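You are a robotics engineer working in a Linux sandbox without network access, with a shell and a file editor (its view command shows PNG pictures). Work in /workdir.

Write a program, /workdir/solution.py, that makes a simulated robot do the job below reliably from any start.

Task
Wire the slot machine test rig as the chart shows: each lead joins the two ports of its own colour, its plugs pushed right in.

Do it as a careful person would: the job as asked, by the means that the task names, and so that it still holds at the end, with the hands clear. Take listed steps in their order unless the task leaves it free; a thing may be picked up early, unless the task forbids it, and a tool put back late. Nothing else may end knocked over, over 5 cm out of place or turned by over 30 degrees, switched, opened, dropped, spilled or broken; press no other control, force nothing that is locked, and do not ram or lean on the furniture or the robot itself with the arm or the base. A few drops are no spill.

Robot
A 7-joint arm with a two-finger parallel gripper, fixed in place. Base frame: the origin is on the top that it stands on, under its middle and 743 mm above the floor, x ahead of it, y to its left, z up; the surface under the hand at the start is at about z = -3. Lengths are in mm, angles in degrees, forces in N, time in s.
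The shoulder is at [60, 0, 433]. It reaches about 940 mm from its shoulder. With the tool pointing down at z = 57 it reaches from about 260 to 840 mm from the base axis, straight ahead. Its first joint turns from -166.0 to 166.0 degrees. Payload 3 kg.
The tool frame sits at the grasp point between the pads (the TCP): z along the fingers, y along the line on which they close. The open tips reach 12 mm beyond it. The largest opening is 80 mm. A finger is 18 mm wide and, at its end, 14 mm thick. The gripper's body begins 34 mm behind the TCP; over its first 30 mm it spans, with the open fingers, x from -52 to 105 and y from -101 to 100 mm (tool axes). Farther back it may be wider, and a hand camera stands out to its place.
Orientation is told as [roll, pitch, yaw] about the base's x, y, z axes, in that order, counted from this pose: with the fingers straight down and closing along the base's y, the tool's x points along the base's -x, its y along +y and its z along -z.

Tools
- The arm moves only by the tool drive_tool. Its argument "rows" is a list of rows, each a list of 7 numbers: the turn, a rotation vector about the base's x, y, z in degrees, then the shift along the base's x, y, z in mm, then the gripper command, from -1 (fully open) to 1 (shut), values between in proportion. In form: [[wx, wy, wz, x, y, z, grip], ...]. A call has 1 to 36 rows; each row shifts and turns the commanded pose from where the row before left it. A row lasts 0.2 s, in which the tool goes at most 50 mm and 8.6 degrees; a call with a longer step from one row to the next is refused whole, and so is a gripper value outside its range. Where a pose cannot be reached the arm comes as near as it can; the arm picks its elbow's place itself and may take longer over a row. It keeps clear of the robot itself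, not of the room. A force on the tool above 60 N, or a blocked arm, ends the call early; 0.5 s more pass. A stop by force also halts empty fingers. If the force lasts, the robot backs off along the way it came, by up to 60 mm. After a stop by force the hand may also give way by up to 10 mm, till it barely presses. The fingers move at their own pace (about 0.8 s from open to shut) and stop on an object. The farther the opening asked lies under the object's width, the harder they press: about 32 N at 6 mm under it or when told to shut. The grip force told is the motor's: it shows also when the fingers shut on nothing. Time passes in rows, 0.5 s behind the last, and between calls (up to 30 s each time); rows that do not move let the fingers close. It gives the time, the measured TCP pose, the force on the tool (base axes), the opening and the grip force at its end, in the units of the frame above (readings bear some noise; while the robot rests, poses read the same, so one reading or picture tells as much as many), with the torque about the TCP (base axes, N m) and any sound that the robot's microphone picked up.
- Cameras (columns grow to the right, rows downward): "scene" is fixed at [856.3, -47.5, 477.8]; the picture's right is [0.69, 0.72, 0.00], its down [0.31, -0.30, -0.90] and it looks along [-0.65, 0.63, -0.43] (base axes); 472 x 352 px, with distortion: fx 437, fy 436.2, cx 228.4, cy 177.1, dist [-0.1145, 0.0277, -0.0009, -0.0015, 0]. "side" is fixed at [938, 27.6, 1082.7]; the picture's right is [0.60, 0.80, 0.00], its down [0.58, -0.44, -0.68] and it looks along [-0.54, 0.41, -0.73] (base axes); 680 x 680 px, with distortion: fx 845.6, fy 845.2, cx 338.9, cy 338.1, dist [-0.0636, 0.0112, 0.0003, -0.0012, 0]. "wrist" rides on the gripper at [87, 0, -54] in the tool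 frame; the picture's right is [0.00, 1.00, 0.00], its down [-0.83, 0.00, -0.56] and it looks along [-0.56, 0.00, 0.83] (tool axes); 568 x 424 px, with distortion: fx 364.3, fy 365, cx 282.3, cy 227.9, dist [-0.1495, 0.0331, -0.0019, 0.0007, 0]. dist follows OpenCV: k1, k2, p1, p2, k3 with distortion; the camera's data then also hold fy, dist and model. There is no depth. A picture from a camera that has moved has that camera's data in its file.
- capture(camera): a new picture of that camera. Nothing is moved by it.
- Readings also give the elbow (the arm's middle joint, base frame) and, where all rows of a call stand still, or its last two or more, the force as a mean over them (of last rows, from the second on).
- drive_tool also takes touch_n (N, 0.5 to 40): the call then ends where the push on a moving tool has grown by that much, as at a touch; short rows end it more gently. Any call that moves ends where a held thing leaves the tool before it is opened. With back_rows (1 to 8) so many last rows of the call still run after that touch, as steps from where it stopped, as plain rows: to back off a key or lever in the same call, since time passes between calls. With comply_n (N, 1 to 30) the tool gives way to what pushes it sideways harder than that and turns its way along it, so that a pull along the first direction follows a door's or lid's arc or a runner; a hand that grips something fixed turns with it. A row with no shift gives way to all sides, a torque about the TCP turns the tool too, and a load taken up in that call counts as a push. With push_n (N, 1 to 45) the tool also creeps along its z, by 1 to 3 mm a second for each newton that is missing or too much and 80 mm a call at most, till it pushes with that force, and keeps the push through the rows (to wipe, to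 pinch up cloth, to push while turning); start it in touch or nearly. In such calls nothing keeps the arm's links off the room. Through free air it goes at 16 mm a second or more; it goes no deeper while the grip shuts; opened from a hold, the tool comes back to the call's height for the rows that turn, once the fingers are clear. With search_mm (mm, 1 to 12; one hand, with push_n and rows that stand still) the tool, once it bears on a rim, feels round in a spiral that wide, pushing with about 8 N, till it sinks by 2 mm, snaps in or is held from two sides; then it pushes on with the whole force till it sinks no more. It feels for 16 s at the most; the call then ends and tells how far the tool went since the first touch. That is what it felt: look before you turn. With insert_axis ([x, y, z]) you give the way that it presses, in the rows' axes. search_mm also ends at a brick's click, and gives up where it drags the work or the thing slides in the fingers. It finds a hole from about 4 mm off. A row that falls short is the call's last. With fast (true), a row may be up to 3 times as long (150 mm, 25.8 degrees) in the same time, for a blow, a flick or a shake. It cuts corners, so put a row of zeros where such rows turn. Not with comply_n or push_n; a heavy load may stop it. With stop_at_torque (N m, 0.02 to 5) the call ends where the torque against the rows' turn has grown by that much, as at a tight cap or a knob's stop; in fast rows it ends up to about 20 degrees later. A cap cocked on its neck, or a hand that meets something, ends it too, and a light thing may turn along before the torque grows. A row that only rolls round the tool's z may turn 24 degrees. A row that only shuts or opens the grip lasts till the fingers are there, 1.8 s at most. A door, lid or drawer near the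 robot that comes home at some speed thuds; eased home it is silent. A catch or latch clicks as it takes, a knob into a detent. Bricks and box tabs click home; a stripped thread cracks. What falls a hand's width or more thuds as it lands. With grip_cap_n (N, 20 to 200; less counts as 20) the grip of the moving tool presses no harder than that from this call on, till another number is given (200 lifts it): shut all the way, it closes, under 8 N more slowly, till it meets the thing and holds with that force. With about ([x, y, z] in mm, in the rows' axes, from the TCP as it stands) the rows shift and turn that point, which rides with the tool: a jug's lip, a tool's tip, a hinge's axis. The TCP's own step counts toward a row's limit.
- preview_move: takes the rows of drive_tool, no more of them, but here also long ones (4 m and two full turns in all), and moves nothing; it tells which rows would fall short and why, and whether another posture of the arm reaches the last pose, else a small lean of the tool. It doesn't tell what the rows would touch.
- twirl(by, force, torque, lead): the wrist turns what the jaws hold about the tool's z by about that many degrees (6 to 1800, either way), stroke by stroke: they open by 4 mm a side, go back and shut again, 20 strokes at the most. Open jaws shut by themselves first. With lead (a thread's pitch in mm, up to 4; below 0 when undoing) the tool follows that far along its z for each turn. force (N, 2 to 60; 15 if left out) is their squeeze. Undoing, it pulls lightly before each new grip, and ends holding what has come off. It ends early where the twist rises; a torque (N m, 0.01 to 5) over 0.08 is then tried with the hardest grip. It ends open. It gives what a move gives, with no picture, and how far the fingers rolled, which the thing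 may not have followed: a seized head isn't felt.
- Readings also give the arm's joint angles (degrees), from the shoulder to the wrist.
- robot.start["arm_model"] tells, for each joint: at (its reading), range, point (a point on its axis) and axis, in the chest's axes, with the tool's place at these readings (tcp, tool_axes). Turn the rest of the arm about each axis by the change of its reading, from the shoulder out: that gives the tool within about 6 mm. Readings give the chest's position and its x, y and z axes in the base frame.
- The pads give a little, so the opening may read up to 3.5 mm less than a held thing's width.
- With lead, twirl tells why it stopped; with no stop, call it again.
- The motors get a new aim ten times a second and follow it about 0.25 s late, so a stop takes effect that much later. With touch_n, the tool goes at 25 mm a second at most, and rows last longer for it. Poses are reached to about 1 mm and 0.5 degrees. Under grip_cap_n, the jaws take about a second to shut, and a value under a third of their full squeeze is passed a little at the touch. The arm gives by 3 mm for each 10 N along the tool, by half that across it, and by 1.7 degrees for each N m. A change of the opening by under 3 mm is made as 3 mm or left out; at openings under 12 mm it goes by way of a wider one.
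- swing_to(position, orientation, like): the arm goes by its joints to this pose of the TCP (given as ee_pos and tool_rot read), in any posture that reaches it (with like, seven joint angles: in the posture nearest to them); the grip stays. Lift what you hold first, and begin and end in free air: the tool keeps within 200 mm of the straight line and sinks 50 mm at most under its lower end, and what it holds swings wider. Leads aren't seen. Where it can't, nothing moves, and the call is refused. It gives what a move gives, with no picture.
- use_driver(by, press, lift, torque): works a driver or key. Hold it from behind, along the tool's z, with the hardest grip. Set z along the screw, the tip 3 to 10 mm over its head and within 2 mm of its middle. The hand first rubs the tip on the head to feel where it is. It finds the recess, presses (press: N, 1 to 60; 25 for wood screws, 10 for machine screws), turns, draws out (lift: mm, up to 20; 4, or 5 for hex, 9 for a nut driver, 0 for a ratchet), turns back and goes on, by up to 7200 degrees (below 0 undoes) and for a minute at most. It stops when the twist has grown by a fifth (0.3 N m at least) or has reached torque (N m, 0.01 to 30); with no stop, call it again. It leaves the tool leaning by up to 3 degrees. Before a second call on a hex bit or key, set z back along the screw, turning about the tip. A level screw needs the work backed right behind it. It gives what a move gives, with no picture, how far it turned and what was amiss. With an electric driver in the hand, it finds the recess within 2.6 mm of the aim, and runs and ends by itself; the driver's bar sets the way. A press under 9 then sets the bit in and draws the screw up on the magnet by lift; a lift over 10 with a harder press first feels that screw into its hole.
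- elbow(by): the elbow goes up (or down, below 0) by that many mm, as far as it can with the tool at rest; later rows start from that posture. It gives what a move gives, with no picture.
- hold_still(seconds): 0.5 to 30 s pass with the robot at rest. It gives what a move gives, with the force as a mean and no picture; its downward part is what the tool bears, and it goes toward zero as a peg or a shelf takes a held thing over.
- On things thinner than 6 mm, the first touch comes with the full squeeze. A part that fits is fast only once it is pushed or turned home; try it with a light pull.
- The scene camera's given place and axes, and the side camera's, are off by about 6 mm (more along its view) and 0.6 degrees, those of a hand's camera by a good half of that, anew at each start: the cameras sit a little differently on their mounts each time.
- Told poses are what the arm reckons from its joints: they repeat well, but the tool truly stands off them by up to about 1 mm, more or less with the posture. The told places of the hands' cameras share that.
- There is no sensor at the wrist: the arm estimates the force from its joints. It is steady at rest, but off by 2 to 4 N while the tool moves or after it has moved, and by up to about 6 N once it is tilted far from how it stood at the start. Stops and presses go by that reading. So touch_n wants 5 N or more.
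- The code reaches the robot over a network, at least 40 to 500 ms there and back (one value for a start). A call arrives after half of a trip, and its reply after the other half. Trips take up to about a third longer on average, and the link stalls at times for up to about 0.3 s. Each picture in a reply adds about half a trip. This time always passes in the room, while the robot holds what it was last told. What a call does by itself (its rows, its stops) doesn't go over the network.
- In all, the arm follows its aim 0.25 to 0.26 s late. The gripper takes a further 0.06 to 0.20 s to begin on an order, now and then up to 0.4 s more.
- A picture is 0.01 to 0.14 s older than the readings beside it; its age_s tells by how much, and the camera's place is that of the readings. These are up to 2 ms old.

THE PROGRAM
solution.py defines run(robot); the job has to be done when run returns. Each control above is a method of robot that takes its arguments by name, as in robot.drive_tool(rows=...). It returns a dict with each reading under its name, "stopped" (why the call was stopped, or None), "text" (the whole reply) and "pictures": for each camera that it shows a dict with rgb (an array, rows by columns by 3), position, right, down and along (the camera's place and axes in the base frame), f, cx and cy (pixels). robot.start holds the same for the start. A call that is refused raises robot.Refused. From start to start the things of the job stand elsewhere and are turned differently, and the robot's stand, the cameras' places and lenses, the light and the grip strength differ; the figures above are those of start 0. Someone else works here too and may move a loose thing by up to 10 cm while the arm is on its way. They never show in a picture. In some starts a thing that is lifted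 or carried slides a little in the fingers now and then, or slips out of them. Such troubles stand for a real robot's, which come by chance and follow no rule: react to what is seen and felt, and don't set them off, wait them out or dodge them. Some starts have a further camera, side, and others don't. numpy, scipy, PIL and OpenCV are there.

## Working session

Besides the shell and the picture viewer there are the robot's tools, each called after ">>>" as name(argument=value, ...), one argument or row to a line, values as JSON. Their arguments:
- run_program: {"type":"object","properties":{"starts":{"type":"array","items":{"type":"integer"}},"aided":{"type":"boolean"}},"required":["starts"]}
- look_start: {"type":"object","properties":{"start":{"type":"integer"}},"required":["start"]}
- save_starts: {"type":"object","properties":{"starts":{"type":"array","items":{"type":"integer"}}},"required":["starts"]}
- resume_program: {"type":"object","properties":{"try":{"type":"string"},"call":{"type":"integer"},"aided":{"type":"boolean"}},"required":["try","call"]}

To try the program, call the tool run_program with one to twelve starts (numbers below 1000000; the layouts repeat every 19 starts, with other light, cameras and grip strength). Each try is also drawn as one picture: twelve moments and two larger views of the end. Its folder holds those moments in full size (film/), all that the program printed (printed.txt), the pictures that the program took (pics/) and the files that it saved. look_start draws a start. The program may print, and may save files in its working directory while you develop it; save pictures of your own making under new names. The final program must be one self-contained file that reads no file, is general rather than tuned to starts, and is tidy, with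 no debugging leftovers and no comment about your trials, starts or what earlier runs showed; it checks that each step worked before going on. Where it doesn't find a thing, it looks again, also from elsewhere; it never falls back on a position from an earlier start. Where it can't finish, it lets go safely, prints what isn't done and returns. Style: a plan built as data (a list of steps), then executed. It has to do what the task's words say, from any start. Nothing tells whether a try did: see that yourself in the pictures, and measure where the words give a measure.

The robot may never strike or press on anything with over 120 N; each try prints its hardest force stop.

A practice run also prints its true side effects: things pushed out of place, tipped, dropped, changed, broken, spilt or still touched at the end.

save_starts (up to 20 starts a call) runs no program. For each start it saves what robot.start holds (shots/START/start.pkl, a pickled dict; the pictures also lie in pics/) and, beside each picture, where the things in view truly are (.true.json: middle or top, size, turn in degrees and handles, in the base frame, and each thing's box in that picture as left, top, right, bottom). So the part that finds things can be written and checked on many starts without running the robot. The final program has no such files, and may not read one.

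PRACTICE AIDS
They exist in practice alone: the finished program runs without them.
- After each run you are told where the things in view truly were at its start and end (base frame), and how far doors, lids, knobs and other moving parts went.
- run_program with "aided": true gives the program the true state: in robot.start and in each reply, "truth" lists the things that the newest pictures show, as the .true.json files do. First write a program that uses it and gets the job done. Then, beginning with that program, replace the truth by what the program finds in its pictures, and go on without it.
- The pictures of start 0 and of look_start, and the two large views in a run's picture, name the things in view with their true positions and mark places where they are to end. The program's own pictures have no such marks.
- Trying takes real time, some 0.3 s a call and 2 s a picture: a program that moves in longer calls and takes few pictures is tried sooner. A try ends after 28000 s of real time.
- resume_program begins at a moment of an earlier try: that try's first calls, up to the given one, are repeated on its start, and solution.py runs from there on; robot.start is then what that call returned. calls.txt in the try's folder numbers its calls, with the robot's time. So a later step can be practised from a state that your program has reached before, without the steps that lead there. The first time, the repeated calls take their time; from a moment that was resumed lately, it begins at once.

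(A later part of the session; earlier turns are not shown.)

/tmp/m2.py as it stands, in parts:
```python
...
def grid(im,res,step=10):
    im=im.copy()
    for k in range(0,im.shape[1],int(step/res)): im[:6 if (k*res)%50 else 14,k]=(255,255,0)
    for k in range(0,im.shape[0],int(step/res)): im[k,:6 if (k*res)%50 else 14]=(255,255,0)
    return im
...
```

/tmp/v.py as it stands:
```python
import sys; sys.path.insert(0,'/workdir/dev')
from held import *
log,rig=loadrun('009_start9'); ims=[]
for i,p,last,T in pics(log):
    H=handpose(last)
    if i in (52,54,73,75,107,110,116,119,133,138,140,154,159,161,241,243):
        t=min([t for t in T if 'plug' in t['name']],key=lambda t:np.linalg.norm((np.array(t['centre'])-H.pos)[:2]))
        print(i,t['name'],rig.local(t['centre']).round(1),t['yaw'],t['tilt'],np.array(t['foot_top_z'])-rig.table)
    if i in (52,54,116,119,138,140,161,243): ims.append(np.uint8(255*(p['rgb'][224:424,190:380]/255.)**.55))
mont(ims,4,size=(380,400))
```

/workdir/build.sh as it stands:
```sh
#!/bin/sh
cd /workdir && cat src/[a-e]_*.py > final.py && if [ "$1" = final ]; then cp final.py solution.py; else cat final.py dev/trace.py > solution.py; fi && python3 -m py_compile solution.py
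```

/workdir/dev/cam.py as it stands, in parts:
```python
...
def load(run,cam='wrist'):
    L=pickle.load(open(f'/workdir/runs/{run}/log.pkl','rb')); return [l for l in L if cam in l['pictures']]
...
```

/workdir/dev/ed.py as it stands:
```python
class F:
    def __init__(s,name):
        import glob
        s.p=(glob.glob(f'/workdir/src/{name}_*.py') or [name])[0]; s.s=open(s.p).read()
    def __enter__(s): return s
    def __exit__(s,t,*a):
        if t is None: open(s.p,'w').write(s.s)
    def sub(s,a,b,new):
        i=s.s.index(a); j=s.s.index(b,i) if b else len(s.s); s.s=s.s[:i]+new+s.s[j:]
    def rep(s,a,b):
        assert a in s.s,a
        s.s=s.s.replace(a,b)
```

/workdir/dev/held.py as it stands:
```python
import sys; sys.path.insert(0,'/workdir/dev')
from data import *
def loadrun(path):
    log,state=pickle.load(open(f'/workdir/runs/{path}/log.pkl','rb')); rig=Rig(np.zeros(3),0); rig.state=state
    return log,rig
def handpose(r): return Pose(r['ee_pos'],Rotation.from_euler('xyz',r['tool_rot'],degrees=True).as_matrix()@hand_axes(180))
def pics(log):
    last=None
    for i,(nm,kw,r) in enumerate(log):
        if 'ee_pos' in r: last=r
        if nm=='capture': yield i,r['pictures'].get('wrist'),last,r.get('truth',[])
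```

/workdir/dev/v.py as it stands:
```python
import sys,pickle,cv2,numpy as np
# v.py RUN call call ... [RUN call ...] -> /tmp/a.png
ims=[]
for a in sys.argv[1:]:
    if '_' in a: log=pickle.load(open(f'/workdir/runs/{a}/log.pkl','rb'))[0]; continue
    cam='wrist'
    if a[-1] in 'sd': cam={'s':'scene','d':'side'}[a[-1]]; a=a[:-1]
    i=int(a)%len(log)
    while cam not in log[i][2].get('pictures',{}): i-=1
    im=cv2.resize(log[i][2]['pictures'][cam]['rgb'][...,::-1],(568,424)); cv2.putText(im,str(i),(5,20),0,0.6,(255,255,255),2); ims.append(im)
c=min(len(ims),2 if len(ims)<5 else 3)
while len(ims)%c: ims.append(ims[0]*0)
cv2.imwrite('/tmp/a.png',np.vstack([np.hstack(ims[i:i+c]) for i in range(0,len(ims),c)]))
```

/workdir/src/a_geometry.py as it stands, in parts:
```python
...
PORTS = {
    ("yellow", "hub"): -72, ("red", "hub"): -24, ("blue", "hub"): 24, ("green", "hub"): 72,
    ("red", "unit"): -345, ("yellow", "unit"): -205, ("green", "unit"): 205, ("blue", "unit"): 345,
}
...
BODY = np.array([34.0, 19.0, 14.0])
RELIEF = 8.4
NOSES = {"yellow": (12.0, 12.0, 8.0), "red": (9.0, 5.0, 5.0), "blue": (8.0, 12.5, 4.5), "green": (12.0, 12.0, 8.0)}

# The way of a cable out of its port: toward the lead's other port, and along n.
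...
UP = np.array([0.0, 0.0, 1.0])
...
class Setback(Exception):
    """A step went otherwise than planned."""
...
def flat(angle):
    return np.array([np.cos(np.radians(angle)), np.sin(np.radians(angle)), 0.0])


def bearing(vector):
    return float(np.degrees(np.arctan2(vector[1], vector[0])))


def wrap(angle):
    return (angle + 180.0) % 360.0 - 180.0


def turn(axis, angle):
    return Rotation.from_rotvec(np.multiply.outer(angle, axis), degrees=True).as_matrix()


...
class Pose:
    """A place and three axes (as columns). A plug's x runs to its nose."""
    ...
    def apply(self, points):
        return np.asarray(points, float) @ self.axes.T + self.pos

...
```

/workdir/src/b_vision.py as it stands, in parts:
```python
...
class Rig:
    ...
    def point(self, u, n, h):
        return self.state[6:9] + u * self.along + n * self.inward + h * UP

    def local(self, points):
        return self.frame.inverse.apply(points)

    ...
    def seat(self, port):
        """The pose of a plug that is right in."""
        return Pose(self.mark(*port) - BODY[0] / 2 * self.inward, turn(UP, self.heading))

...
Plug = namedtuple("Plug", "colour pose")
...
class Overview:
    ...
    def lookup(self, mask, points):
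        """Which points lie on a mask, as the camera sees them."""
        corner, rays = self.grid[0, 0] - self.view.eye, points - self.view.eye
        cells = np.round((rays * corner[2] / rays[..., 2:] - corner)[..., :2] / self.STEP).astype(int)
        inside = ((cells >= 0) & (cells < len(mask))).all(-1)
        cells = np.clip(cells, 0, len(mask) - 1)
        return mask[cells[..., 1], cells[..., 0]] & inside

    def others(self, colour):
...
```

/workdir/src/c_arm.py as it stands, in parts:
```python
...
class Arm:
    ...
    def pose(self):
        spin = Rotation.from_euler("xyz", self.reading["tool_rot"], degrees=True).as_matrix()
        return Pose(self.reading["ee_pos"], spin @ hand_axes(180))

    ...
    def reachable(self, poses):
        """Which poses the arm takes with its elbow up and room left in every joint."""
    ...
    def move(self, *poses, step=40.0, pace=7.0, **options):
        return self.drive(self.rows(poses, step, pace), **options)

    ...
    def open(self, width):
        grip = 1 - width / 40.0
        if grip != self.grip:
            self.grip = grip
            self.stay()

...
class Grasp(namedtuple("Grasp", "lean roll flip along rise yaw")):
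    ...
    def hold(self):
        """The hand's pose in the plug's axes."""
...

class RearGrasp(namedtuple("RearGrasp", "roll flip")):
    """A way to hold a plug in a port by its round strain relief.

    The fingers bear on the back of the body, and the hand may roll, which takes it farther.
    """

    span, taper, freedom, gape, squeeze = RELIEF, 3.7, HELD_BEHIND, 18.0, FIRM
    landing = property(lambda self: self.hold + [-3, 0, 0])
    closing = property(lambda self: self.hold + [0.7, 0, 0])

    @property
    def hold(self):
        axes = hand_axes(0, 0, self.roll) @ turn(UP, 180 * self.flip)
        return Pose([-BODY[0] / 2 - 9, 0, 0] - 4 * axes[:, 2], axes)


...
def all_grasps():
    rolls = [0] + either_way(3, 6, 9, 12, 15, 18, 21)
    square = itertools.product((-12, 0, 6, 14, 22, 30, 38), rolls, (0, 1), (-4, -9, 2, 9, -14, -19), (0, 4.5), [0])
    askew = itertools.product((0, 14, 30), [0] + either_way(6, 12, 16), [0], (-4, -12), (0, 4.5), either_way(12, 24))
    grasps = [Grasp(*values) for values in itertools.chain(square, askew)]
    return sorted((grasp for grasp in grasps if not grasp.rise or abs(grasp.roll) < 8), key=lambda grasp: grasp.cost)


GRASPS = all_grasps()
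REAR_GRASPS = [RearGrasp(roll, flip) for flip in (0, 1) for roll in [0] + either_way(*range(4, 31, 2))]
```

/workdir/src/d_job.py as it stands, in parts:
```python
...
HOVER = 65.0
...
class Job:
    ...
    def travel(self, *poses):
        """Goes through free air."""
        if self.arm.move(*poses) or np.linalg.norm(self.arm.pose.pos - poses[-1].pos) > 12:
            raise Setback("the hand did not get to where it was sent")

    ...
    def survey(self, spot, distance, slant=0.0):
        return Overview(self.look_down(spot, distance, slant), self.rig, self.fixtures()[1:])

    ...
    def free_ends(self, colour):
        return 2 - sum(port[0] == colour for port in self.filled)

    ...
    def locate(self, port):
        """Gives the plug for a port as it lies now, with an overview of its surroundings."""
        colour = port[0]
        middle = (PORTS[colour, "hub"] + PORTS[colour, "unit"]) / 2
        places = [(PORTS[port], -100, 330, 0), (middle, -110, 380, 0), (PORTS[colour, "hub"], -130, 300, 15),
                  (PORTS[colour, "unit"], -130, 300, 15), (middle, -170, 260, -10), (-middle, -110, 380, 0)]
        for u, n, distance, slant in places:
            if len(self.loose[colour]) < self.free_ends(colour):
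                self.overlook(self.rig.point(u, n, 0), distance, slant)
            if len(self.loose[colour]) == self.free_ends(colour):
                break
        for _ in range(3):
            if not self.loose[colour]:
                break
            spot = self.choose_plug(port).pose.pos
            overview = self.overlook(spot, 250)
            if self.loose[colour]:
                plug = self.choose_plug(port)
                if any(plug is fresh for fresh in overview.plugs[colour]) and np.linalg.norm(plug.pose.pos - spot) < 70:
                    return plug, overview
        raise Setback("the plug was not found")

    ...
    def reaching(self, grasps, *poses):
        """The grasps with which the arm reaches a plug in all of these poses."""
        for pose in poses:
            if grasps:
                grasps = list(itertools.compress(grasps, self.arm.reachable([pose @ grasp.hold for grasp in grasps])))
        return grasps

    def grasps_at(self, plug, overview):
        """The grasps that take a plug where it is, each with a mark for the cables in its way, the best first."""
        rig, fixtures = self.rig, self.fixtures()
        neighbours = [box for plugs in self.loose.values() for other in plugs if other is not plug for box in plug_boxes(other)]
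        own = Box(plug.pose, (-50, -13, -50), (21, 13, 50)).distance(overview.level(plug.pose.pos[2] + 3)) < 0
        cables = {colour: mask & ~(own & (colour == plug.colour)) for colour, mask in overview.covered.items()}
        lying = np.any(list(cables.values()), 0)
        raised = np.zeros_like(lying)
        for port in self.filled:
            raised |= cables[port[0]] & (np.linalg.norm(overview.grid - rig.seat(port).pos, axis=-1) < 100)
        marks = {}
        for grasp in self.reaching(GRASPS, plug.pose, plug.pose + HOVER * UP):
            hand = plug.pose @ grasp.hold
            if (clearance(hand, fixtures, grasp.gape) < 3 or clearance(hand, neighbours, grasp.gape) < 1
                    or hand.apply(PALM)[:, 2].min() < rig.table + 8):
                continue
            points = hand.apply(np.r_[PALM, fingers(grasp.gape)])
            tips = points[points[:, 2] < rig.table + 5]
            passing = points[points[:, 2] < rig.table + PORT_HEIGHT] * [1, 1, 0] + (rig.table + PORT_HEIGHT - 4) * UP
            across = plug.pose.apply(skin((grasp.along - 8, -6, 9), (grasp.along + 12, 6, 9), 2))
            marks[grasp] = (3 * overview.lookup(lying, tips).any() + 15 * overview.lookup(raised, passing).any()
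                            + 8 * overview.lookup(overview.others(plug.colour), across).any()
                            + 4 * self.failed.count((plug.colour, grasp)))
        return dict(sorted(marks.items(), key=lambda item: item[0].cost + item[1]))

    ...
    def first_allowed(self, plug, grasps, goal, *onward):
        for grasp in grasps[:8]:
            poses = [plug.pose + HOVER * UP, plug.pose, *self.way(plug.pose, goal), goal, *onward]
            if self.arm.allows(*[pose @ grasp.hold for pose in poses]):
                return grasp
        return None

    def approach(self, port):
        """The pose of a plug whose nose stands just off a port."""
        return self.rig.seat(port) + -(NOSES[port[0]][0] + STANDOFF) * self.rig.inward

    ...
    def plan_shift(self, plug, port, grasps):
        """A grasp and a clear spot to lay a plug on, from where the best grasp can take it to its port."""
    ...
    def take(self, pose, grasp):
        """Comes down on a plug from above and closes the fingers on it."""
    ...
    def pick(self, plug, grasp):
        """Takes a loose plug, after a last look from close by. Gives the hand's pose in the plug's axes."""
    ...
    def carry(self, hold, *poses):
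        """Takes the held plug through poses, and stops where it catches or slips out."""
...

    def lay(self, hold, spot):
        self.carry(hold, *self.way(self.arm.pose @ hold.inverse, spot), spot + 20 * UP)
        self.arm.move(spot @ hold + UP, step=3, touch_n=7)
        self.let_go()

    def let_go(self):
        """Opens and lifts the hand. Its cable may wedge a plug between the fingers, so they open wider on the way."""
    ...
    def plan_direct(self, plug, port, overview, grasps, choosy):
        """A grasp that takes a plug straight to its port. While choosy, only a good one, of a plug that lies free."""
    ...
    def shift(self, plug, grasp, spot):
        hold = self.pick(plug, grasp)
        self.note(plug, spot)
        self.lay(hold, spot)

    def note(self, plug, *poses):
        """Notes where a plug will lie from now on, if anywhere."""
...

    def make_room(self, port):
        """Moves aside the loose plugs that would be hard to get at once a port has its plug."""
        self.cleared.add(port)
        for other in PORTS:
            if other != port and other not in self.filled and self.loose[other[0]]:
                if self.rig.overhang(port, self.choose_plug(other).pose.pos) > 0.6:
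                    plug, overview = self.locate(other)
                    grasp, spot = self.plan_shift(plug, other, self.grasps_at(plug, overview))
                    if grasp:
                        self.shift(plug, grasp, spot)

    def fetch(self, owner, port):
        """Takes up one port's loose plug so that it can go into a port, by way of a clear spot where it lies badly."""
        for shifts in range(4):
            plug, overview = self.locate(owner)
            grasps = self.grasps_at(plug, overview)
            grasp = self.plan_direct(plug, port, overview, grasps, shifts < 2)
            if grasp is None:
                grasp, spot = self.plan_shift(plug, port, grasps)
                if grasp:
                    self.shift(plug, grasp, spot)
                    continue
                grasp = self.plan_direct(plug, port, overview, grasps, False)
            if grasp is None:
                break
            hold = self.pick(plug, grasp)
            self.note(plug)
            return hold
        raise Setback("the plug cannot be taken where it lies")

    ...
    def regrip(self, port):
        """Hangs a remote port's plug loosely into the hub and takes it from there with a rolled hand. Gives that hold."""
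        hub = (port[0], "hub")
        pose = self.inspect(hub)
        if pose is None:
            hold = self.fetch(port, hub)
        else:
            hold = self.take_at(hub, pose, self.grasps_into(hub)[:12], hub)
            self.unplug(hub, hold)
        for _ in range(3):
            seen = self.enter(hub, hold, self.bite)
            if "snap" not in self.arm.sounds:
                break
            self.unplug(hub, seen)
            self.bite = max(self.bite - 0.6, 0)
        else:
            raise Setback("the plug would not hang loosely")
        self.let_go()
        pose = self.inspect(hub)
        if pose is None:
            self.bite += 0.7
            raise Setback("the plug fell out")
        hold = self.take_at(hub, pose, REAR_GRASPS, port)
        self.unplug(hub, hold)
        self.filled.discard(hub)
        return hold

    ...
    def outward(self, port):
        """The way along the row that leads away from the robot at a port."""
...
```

View /tmp/a.png

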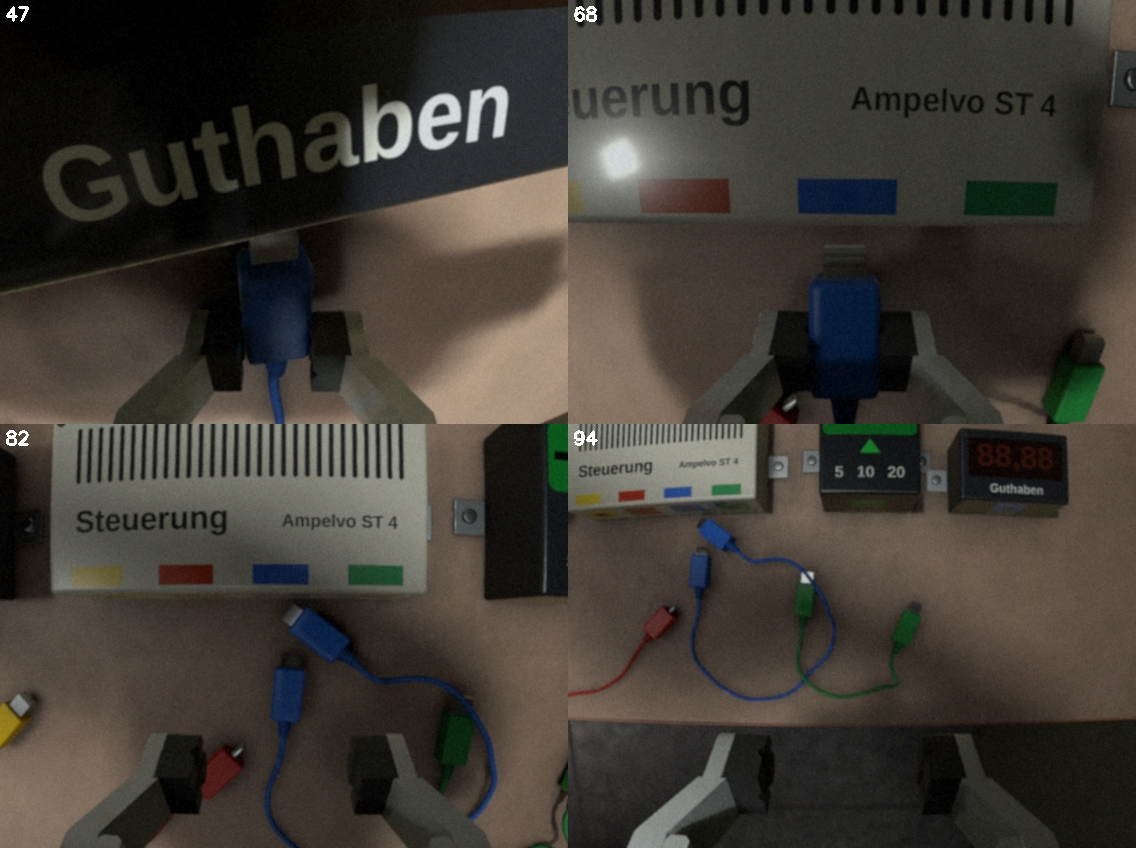

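```bash
cd /workdir && cat > /tmp/e.py <<'EOF'
from ed import F
with F('b') as f:
    f.rep('''        return mask[cells[..., 1], cells[..., 0]] & inside
''', '''        return mask[cells[..., 1], cells[..., 0]] * inside

    def trace(self, plug):
        """Points along a plug's cable, as far as it can be followed."""
        ridge = cv2.GaussianBlur(np.float32(self.covered[plug.colour]), (0, 0), 1.5)
        ray = plug.pose.apply([-26, 0, 0]) - self.view.eye
        course = [self.view.eye + ray * (self.grid[0, 0, 2] - 4 - self.view.eye[2]) / ray[2]]
        heading, bends = plug.pose.heading + 180, np.arange(-40, 41, 5)
        for _ in range(130):
            probes = course[-1] + np.multiply.outer([6, 6, 11, 16], [flat(heading + bend) for bend in bends])
            marks = self.lookup(ridge, probes).mean(0) * np.cos(np.radians(bends))
            if marks.max() < 0.08:
                break
            heading += bends[marks.argmax()]
            course.append(course[-1] + 6 * flat(heading))
        return np.array(course)
''')
with F('c') as f:
    f.rep('class RearGrasp', '''class CableGrasp(Grasp):
    """A way to take a cable from the table."""

    span, gape = CABLE, 17.0


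class RearGrasp''')
    f.rep('GRASPS = all_grasps()\n', 'GRASPS = all_grasps()\nCABLE_GRASPS = [CableGrasp(lean, 0, flip, 0, -0.8, 0) for lean in (0, 15, -15, 30) for flip in (0, 1)]\n')
with F('a') as f:
    f.rep('RELIEF = 8.4\n', 'RELIEF = 8.4\nCABLE = 3.5\n')
with F('d') as f:
    f.rep('''    def grasps_at(self, plug, overview):''', '''    def grasps_at(self, plug, overview, grasps=GRASPS):''')
    f.rep('self.reaching(GRASPS, plug.pose, plug.pose + HOVER * UP)', 'self.reaching(grasps, plug.pose, plug.pose + HOVER * UP)')
    f.rep('''    def make_room(''', '''    def tug(self, colour, course, overview):
        """Draws the end of a lead into the open by its cable. The course of the cable runs from that end on."""
        rig, arm = self.rig, self.arm
        options = []
        for k in range(2, min(len(course) - 2, 30)):
            place = [*course[k - 1:k + 2, :2].mean(0), rig.table + BODY[2] / 2]
            piece = Plug(colour, Pose(place, turn(UP, bearing(course[k - 2] - course[k + 2]))))
            options += [(k / 3 + 2 * mark, k, piece, grasp) for grasp, mark in self.grasps_at(piece, overview, CABLE_GRASPS).items()]
        for _, k, piece, grasp in sorted(options, key=lambda option: option[0])[:20]:
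            u, n, _ = rig.local(course[0])
            heading = piece.pose.heading + np.clip(wrap(rig.heading - piece.pose.heading), -45, 45)
            spot = Pose(rig.point(np.clip(u, -220, 220), max(min(n, -80) - 50 - 6 * k, -200), BODY[2] / 2), turn(UP, heading))
            if self.first_allowed(piece, [grasp], spot):
                arm.open(grasp.gape)
                self.travel(piece.pose @ grasp.hold + HOVER * UP)
                self.loose[colour] = []
                self.take(piece.pose, grasp)
                arm.move(*[pose @ grasp.hold + 12 * UP for pose in (piece.pose, spot)], step=5, pace=4, touch_n=10)
                return self.let_go()
        raise Setback("the cable cannot be taken")

    def uncover(self, colour):
        """Follows a lead from its known end, and draws out the other one."""
        ends = self.loose[colour] + [Plug(colour, self.rig.seat(port)) for port in self.filled if port[0] == colour]
        if ends:
            overview = self.survey(self.rig.point((PORTS[colour, "hub"] + PORTS[colour, "unit"]) / 2, -110, 0), 380)
            self.tug(colour, overview.trace(ends[0])[:15:-1][5:], overview)

    def make_room(''')
    f.sub('''        for shifts in range(4):
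            plug, overview = self.locate(owner)''', '''            hold = self.pick(plug, grasp)
            self.note(plug)
''', '''        for shifts in range(4):
            plug, overview = self.locate(owner)
            grasps = self.grasps_at(plug, overview)
            grasp = self.plan_direct(plug, port, overview, grasps, shifts < 2)
            if grasp is None:
                grasp, spot = self.plan_shift(plug, port, grasps)
                if grasp:
                    self.shift(plug, grasp, spot)
                    continue
                grasp = self.plan_direct(plug, port, overview, grasps, False)
            if grasp is None:
                self.tug(plug.colour, overview.trace(plug), overview)
                continue
''')
    f.rep('''            if len(self.loose[colour]) == self.free_ends(colour):
                break
''', '''            if len(self.loose[colour]) == self.free_ends(colour):
                break
        if not self.loose[colour]:
            self.uncover(colour)
''')
    f.rep('''            hold = self.fetch(port, hub)
''', '''            hold = self.fetch(port, hub)
            beyond = self.approach(hub) + -90 * self.outward(port) + -50 * self.rig.inward
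            self.carry(hold, *self.way(self.arm.pose @ hold.inverse, beyond))
''')
    f.rep('''from there with a rolled hand. Gives that hold."""''', '''from there with a rolled hand. Gives that hold.

        The plug is first carried past the hub's port, so that its cable comes to trail straight behind it.
        """''')
    f.rep('''        self.carry(hold, *self.way(self.arm.pose @ hold.inverse, spot), spot + 20 * UP)
''', '''        """Lays the held plug down, going a little past the spot first to slacken its cable."""
        start = self.arm.pose @ hold.inverse
        way = self.way(start, spot)
        beyond = way[-1] + np.clip(0.5 * (spot.pos - start.pos) @ self.rig.along, -slack, slack) * self.rig.along
        self.carry(hold, *way, *[beyond, way[-1]] * bool(self.arm.reachable([beyond @ hold])[0]), spot + 20 * UP)
''')
    f.rep('def lay(self, hold, spot)', 'def lay(self, hold, spot, slack)')
    f.rep('self.lay(hold, spot)', 'self.lay(hold, spot, 70 if self.free_ends(plug.colour) == 2 else 20)')
EOF
PYTHONPATH=dev python3 /tmp/e.py && ./build.sh
```

```text
(no output)
```

>>> run_program(
  starts=[1,5,7,8],
  aided=true,
)

```text
start 1: the program ran to its end; ended at 723 s after 540 calls; force stops 0; side effects: none; picture: runs/029_start1/film.png
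truly, at the start (base frame, mm): red lead middle [331.0, -329.0, -3.0]; red plug middle [516.0, -217.0, 2.0], turned -34.0 degrees; red plug middle [197.0, -279.0, 2.0], turned -24.0 degrees; yellow lead middle [281.0, -278.0, -2.0]; yellow plug middle [361.0, -218.0, 2.0], turned -35.0 degrees; yellow plug middle [246.0, -206.0, 2.0], turned -15.0 degrees; green lead middle [722.0, -234.0, 4.0]; green plug middle [669.0, -167.0, 2.0], turned 4.0 degrees; green plug middle [759.0, -170.0, 5.0], turned 0.0 degrees; blue lead middle [730.0, -205.0, -2.0]; blue plug middle [551.0, -134.0, 2.0], turned 35.0 degrees; blue plug middle [857.0, -84.0, 2.0], turned 3.0 degrees; wiring chart middle [367.0, 202.0, 128.0], turned 13.0 degrees
truly, at the end (base frame, mm): red lead middle [356.0, -237.0, 6.0]; red plug middle [492.0, -123.0, 25.0], turned 11.0 degrees; red plug middle [177.0, -184.0, 25.0], turned 11.0 degrees; yellow lead middle [393.0, -208.0, 18.0]; yellow plug middle [445.0, -131.0, 25.0], turned 11.0 degrees; yellow plug middle [314.0, -156.0, 25.0], turned 11.0 degrees; green lead middle [640.0, -209.0, 11.0]; green plug middle [586.0, -103.0, 25.0], turned 11.0 degrees; green plug middle [698.0, -209.0, 6.0], turned 17.0 degrees; blue lead middle [716.0, -165.0, 6.0]; blue plug middle [540.0, -114.0, 25.0], turned 11.0 degrees; blue plug middle [854.0, -54.0, 25.0], turned 9.0 degrees; salami baguette middle [-56.0, -295.0, 18.0], turned 16.0 degrees; serving board middle [-64.0, -251.0, 1.0], turned 11.0 degrees; courgette baguette middle [-73.0, -205.0, 18.0], turned 8.0 degrees
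Not done: green plug at the unit

start 5: the program ran to its end; ended at 582 s after 425 calls; force stops 0; side effects: none; picture: runs/029_start5/film.png
truly, at the start (base frame, mm): red lead middle [359.0, -403.0, -5.0]; red plug middle [475.0, -304.0, 2.0], turned 22.0 degrees; red plug middle [202.0, -309.0, 2.0], turned 14.0 degrees; yellow lead middle [324.0, -335.0, -3.0]; yellow plug middle [405.0, -298.0, 2.0], turned -30.0 degrees; yellow plug middle [279.0, -243.0, 2.0], turned 13.0 degrees; green lead middle [647.0, -322.0, -3.0]; green plug middle [569.0, -272.0, 2.0], turned 19.0 degrees; green plug middle [694.0, -239.0, 2.0], turned 6.0 degrees; blue lead middle [654.0, -377.0, -3.0]; blue plug middle [493.0, -271.0, 2.0], turned -5.0 degrees; blue plug middle [825.0, -299.0, 2.0], turned -29.0 degrees; wiring chart middle [481.0, 119.0, 127.0], turned -11.0 degrees
truly, at the end (base frame, mm): red lead middle [314.0, -299.0, 6.0]; red plug middle [473.0, -209.0, 24.0], turned 2.0 degrees; red plug middle [153.0, -219.0, 24.0], turned 2.0 degrees; yellow lead middle [361.0, -277.0, 17.0]; yellow plug middle [425.0, -209.0, 24.0], turned 2.0 degrees; yellow plug middle [293.0, -213.0, 24.0], turned 2.0 degrees; green lead middle [638.0, -267.0, 19.0]; green plug middle [569.0, -204.0, 24.0], turned 2.0 degrees; green plug middle [702.0, -199.0, 24.0], turned 2.0 degrees; blue lead middle [700.0, -289.0, 7.0]; blue plug middle [522.0, -207.0, 24.0], turned 2.0 degrees; blue plug middle [842.0, -197.0, 24.0], turned 1.0 degrees; salami baguette middle [-95.0, -292.0, 17.0], turned 7.0 degrees; serving board middle [-97.0, -247.0, 0.0], turned 2.0 degrees; courgette baguette middle [-98.0, -200.0, 17.0], turned -1.0 degrees; white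 pizza box inner wall middle [-245.0, -242.0, -4.0], turned to 0.0 degrees (shut 90.0, open 0.0)
truly, parts that move: white pizza box inner wall turns from 90 (shut) to 0 (open) degrees: 0 at the start, 0 to 0 on the way, 0 at the end
All eight plugs are in.

start 7: the program ran to its end; ended at 496 s after 357 calls; force stops 0; side effects: none; picture: runs/029_start7/film.png
truly, at the start (base frame, mm): red lead middle [281.0, -388.0, 0.0]; red plug middle [388.0, -282.0, 5.0], turned 31.0 degrees; red plug middle [88.0, -329.0, 5.0], turned 36.0 degrees; yellow lead middle [247.0, -365.0, 0.0]; yellow plug middle [304.0, -292.0, 5.0], turned -5.0 degrees; yellow plug middle [194.0, -300.0, 5.0], turned -4.0 degrees; green lead middle [615.0, -255.0, 0.0]; green plug middle [537.0, -244.0, 5.0], turned 33.0 degrees; green plug middle [592.0, -177.0, 5.0], turned 63.0 degrees; blue lead middle [609.0, -303.0, 0.0]; blue plug middle [484.0, -222.0, 5.0], turned -13.0 degrees; blue plug middle [748.0, -181.0, 5.0], turned -21.0 degrees; wiring chart middle [460.0, 128.0, 130.0], turned 13.0 degrees
truly, at the end (base frame, mm): red lead middle [241.0, -303.0, 10.0]; red plug middle [391.0, -199.0, 28.0], turned 7.0 degrees; red plug middle [73.0, -237.0, 28.0], turned 7.0 degrees; yellow lead middle [286.0, -276.0, 21.0]; yellow plug middle [344.0, -203.0, 28.0], turned 6.0 degrees; yellow plug middle [212.0, -219.0, 28.0], turned 7.0 degrees; green lead middle [560.0, -243.0, 22.0]; green plug middle [487.0, -186.0, 28.0], turned 7.0 degrees; green plug middle [619.0, -170.0, 28.0], turned 7.0 degrees; blue lead middle [612.0, -257.0, 9.0]; blue plug middle [439.0, -194.0, 27.0], turned 7.0 degrees; blue plug middle [758.0, -155.0, 27.0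], turned 7.0 degrees; wiring chart middle [460.0, 128.0, 130.0], turned 13.0 degrees
truly, parts that move: white pizza box inner wall turns from 90 (shut) to 0 (open) degrees: 0 at the start, 0 to 0 on the way, 0 at the end
All eight plugs are in.

start 8: the program ran to its end; ended at 11 s after 4 calls; force stops 0; side effects: none; picture: runs/029_start8/film.png
truly, at the start (base frame, mm): red lead middle [201.0, -455.0, -3.0]; red plug middle [356.0, -398.0, 3.0], turned -5.0 degrees; red plug middle [60.0, -324.0, 3.0], turned 27.0 degrees; yellow lead middle [256.0, -468.0, -1.0]; yellow plug middle [314.0, -390.0, 3.0], turned -15.0 degrees; yellow plug middle [196.0, -406.0, 3.0], turned 11.0 degrees; green lead middle [497.0, -414.0, -1.0]; green plug middle [477.0, -321.0, 3.0], turned -24.0 degrees; green plug middle [587.0, -388.0, 3.0], turned -38.0 degrees; blue lead middle [508.0, -505.0, -3.0]; blue plug middle [378.0, -365.0, 3.0], turned 3.0 degrees; blue plug middle [661.0, -454.0, 3.0], turned -7.0 degrees; salami baguette middle [-192.0, -276.0, 19.0], turned -3.0 degrees
truly, at the end (base frame, mm): red lead middle [201.0, -455.0, -3.0]; red plug middle [356.0, -398.0, 3.0], turned -5.0 degrees; red plug middle [60.0, -324.0, 3.0], turned 27.0 degrees; yellow lead middle [256.0, -468.0, -1.0]; yellow plug middle [314.0, -390.0, 3.0], turned -15.0 degrees; yellow plug middle [196.0, -406.0, 3.0], turned 11.0 degrees; green lead middle [497.0, -414.0, -1.0]; green plug middle [477.0, -321.0, 3.0], turned -24.0 degrees; green plug middle [587.0, -388.0, 3.0], turned -38.0 degrees; blue lead middle [508.0, -505.0, -3.0]; blue plug middle [378.0, -365.0, 3.0], turned 3.0 degrees; blue plug middle [661.0, -454.0, 3.0],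 turned -7.0 degrees; wiring chart middle [470.0, -49.0, 129.0], turned -6.0 degrees
Not done: yellow plug at the hub, red plug at the hub, blue plug at the hub, green plug at the hub, red plug at the unit, yellow plug at the unit, green plug at the unit, blue plug at the unit
```

```bash
cd /workdir && python3 dev/brief.py 029 | cut -c1-900
```

```text
== 029_start1
[blue unit] | to(177 -135 h0) | pick (342 -47 h-8) G(0,-12,0,-4,0,0) ref x-0.5 s0.00 | lay | pick (174 -134 h8) G(22,0,0,-4,0,0) | hold #80 [-0 -0.2 0] w 18.5 s0.83 | ease 21:5.6 | inspect #101 0.96 p(-6.2 -0.2 1.9) [0 4 1] out true[-6.1 0.1 0.8] p2 y1 | take P(24 -23 h1) R(-14,0) | pull 5:9.6 | hold #133 [0 -1.3 -1.3] w 8.0 s0.94 [-0 1.7 0.3] w0 8.0 true[-0 0.1 -1.9] p0 y0 | ease 21:6.6 | push snap@33 | inspect #160 0.69 p(0.8 0.2 -0.0)
  yh:29N yu:30N bh*:38N gh*:33N
[green unit] | to(172 -165 h0) | pick (202 -138 h-73) G(22,0,0,-14,4.5,0) | lay | to(160 -150 h0) | pick (160 -139 h7) G(22,0,0,-4,0,0) | !! pick #391 the plug has moved w 27.3 s0.29
[green unit] | pick (160 -140 h8) G(22,0,0,-4,0,0) | !! pick #397 the plug has moved w 27.3 s0.33
  same
  same
  rh:37N ru:35N 0.2 0.1 2.1 0.0 0.1
[green unit] | pick (160 -140 h8) G(22,0,0,-4,0,0) | !! take #509 the fingers did not close on the plug alone w 21.6 s0.45
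[green unit] | pick (162 -140 h7) G(14,0,0,-4,0,0) | !! pick #520 the plug has moved w 26.7 s0.35
[green unit] | pick (161 -140 h7) G(14,0,0,-4,0,0) | !! take #529 the fingers did not close on the plug alone w 21.6 s0.47
  0.1 0.4
cpu 56 grip 38.7
== 029_start5
[blue unit] | to(144 -105 h0) | pick (324 -117 h-31) G(0,-18,0,-4,0,0) ref x0.5 s0.39 | lay | pick (144 -106 h11) G(22,0,0,-4,0,0) | hold #80 [0 0.1 -0] w 18.2 s0.79 | ease 9:5.7 | inspect #98 0.93 p(-5.6 -3.3 0.3) [-0 1 8] out true[-6.8 -2.8 0.4] p0 y8 | take P(27 -22 h8) R(-18,0) | pull 4:9.7 | hold #135 [0 -0.2 0.3] w 7.6 s0.77 [0 0.8 -0.5] w0 7.6 true[-0.4 -0.4 -0.8] p0 y0 | ease 9:5.7 | push snap@16 | inspect #157 0.76 p(1.8 0.5 0.1)
  yh:13N gh:11N yu:13N hold[0 0 1.8]s0.70 gu:17N bh:25N rh:22N ru:17N 1.7 0.0 0.3 1.6 1.9 0.4 -0.1 0.1
cpu 32 grip 36.6
== 029_start7
  yu:9N bh:18N gh:7N gu:10N hold[0 0 -2.4]s0.93 rh:10N yh:12N ru:17N bu*:12N 1.6 0.2 -0.1 -0.7 0.1 0.6 -0.2 0.6
cpu 30 grip 68.8
== 029_start8
!! find_rig #2 the hand did not get to where it was sent w 80.0 s0.00
  same
cpu 3 grip 0.1
```

```bash
cd /workdir && python3 -c "
import pickle
log=pickle.load(open('runs/029_start8/log.pkl','rb'))[0]
for n,k,r in log: print(n, len(k.get('rows',[])), k.get('rows',[0])[0], r['ee_pos'], r['tool_rot'], r['joint angles'], r.get('stopped'), [ (a,b) for a,b in r.items() if a.startswith('out')])
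" | cut -c1-520; python3 dev/v.py 029_start1 360 388 391 029_start8 0s
```

```text
start 0 0 [22.4, -501.2, 321.7] [0.0, 0.0, 0.1] [-92.8, 1.1, -1.5, 134.9, 0.0, 44.1, -94.4] None []
drive_tool 2 [0.0, 0.0, 0.0, 0.0, 0.0, 29.150000000000006, -1.0] [22.4, -500.8, 380.6] [0.0, 0.0, 0.1] [-92.0, -4.3, -2.3, 131.5, -0.2, 52.8, -94.2] None []
drive_tool 10 [0.0, 0.0, -4.365144892468165, 26.960746784614678, 28.014178707447286, -0.060000000000002274, -1.0] [247.1, -265.7, 376.4] [-0.1, 0.5, -37.5] [-72.7, -38.6, 18.5, 161.4, 13.3, 57.0, -28.0] stopped in row 10: the arm was blocked (upper arm on something outside); the commanded pose is now the measured one []
drive_tool 1 [0.0, 0.0, 0.0, 0.0, 0.0, 3.6000000000000227, -1.0] [247.2, -265.9, 380.1] [-0.1, 0.6, -37.4] [-72.7, -38.9, 18.3, 161.0, 13.2, 57.7, -28.0] None []
drive_tool 2 [-0.14966883052490026, -0.26480439922731586, -3.0759790426408173, 22.40373392307339, 22.620893537236412, -0.05000000000001137, -1.0] [267.1, -245.4, 378.8] [-0.4, 0.5, -40.3] [-67.1, -39.7, 18.0, 161.7, 12.9, 57.6, -19.8] stopped in row 2: the arm was blocked (upper arm on something outside); the commanded pose is now the measured one []
```

View /tmp/a.png

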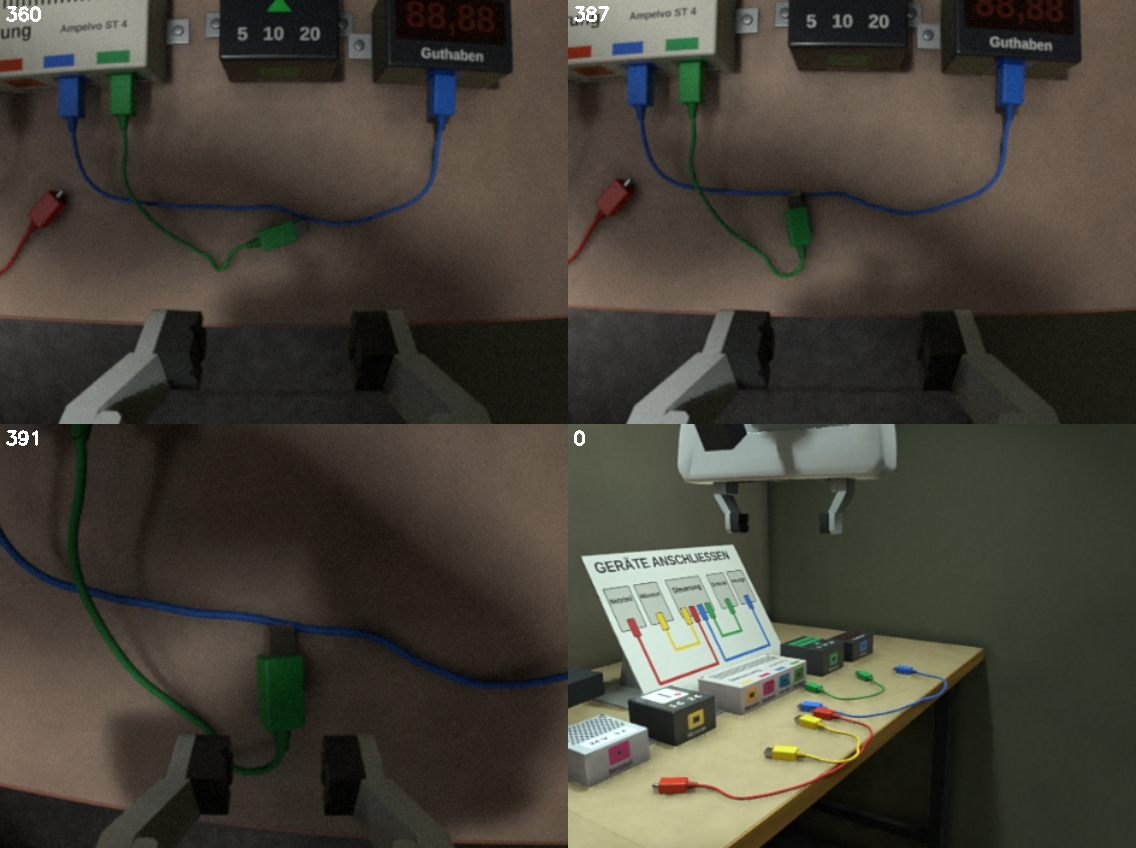

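```bash
cd /workdir && cat > dev/elb.py <<'EOF'
import pickle,glob,sys,numpy as np
for p in sorted(p for a in sys.argv[1:] for p in glob.glob(f'runs/{a}*/log.pkl')):
    log=pickle.load(open(p,'rb'))[0]
    J=[(r['joint angles'][1],i,r['elbow'],r['ee_pos']) for i,(n,k,r) in enumerate(log) if 'joint angles' in r and n!='capture' and n!='preview_move']
    print(p[5:-8],'start',J[0][0],np.round(J[0][2]),'min',min(J)[:2],np.round(min(J)[2:]).tolist(),[(round(j),i) for j,i,_,_ in J if j<-12][:9])
EOF
python3 dev/elb.py 029 025; python3 -c "
import pickle,glob,numpy as np
for s in range(19):
    r=pickle.load(open(f'shots/{s}/start.pkl','rb')); print(s,np.round(r['ee_pos']),r['joint angles'][1],end='; ')
"; ls shots | tr '\n' ' '
```

```text
025_start1 start -6.5 [104.  14. 756.] min (-33.9, 2) [[-50.0, -11.0, 740.0], [395.0, -75.0, 379.0]] [(-17, 1), (-34, 2)]
025_start13 start 5.8 [ 65. 114. 739.] min (-25.4, 2) [[79.0, -67.0, 752.0], [220.0, 354.0, 379.0]] [(-25, 2)]
025_start18 start 1.7 [140. -45. 746.] min (-32.9, 2) [[-25.0, 57.0, 743.0], [340.0, -202.0, 380.0]] [(-33, 2)]
025_start2 start 9.0 [  91. -127.  732.] min (-29.6, 2) [[35.0, 99.0, 743.0], [407.0, -151.0, 380.0]] [(-30, 2)]
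025_start3 start 3.9 [118. -86. 743.] min (-34.1, 2) [[10.0, 99.0, 740.0], [298.0, -246.0, 378.0]] [(-34, 2)]
025_start4 start -10.0 [ 64. -26. 759.] min (-35.6, 2) [[40.0, 131.0, 732.0], [355.0, -195.0, 380.0]] [(-12, 1), (-36, 2)]
029_start1 start -6.5 [104.  14. 756.] min (-34.2, 2) [[-51.0, -11.0, 740.0], [394.0, -75.0, 379.0]] [(-17, 1), (-34, 2)]
029_start5 start -9.6 [ 87.   8. 758.] min (-29.5, 2) [[-28.0, -2.0, 748.0], [394.0, -150.0, 380.0]] [(-14, 1), (-30, 2)]
029_start7 start -19.2 [ 34.   2. 759.] min (-38.9, 2) [[-69.0, 40.0, 731.0], [343.0, -150.0, 380.0]] [(-19, 0), (-26, 1), (-39, 2)]
029_start8 start 1.1 [ 54. -88. 747.] min (-39.7, 4) [[29.0, 140.0, 726.0], [267.0, -245.0, 379.0]] [(-39, 2), (-39, 3), (-40, 4)]
0 [230. 427. 259.] 2.4; 1 [472. 114. 288.] -6.5; 2 [ 177. -506.  272.] 9.0; 3 [ 330. -400.  272.] 3.9; 4 [ 131. -448.  354.] -10.0; 5 [496.  85. 335.] -9.6; 6 [399. 257. 254.] -1.7; 7 [440. -45. 325.] -19.2; 8 [  22. -501.  322.] 1.1; 9 [ 227. -438.  286.] 0.1; 10 [ 277. -398.  329.] -7.4; 11 [ 320. -328.  281.] -6.9; 12 [ 138. -435.  260.] -0.2; 13 [ 80. 478. 253.] 5.8; 14 [317. 420. 255.] 7.5; 15 [ 500. -252.  250.] 10.1; 16 [ 202. -398.  282.] -6.5; 17 [ 398. -298.  338.] -9.0; 18 [ 494. -246.  311.] 1.7; 0 1 10 11 12 13 14 15 16 17 18 2 3 4 5 6 7 8 9 
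```

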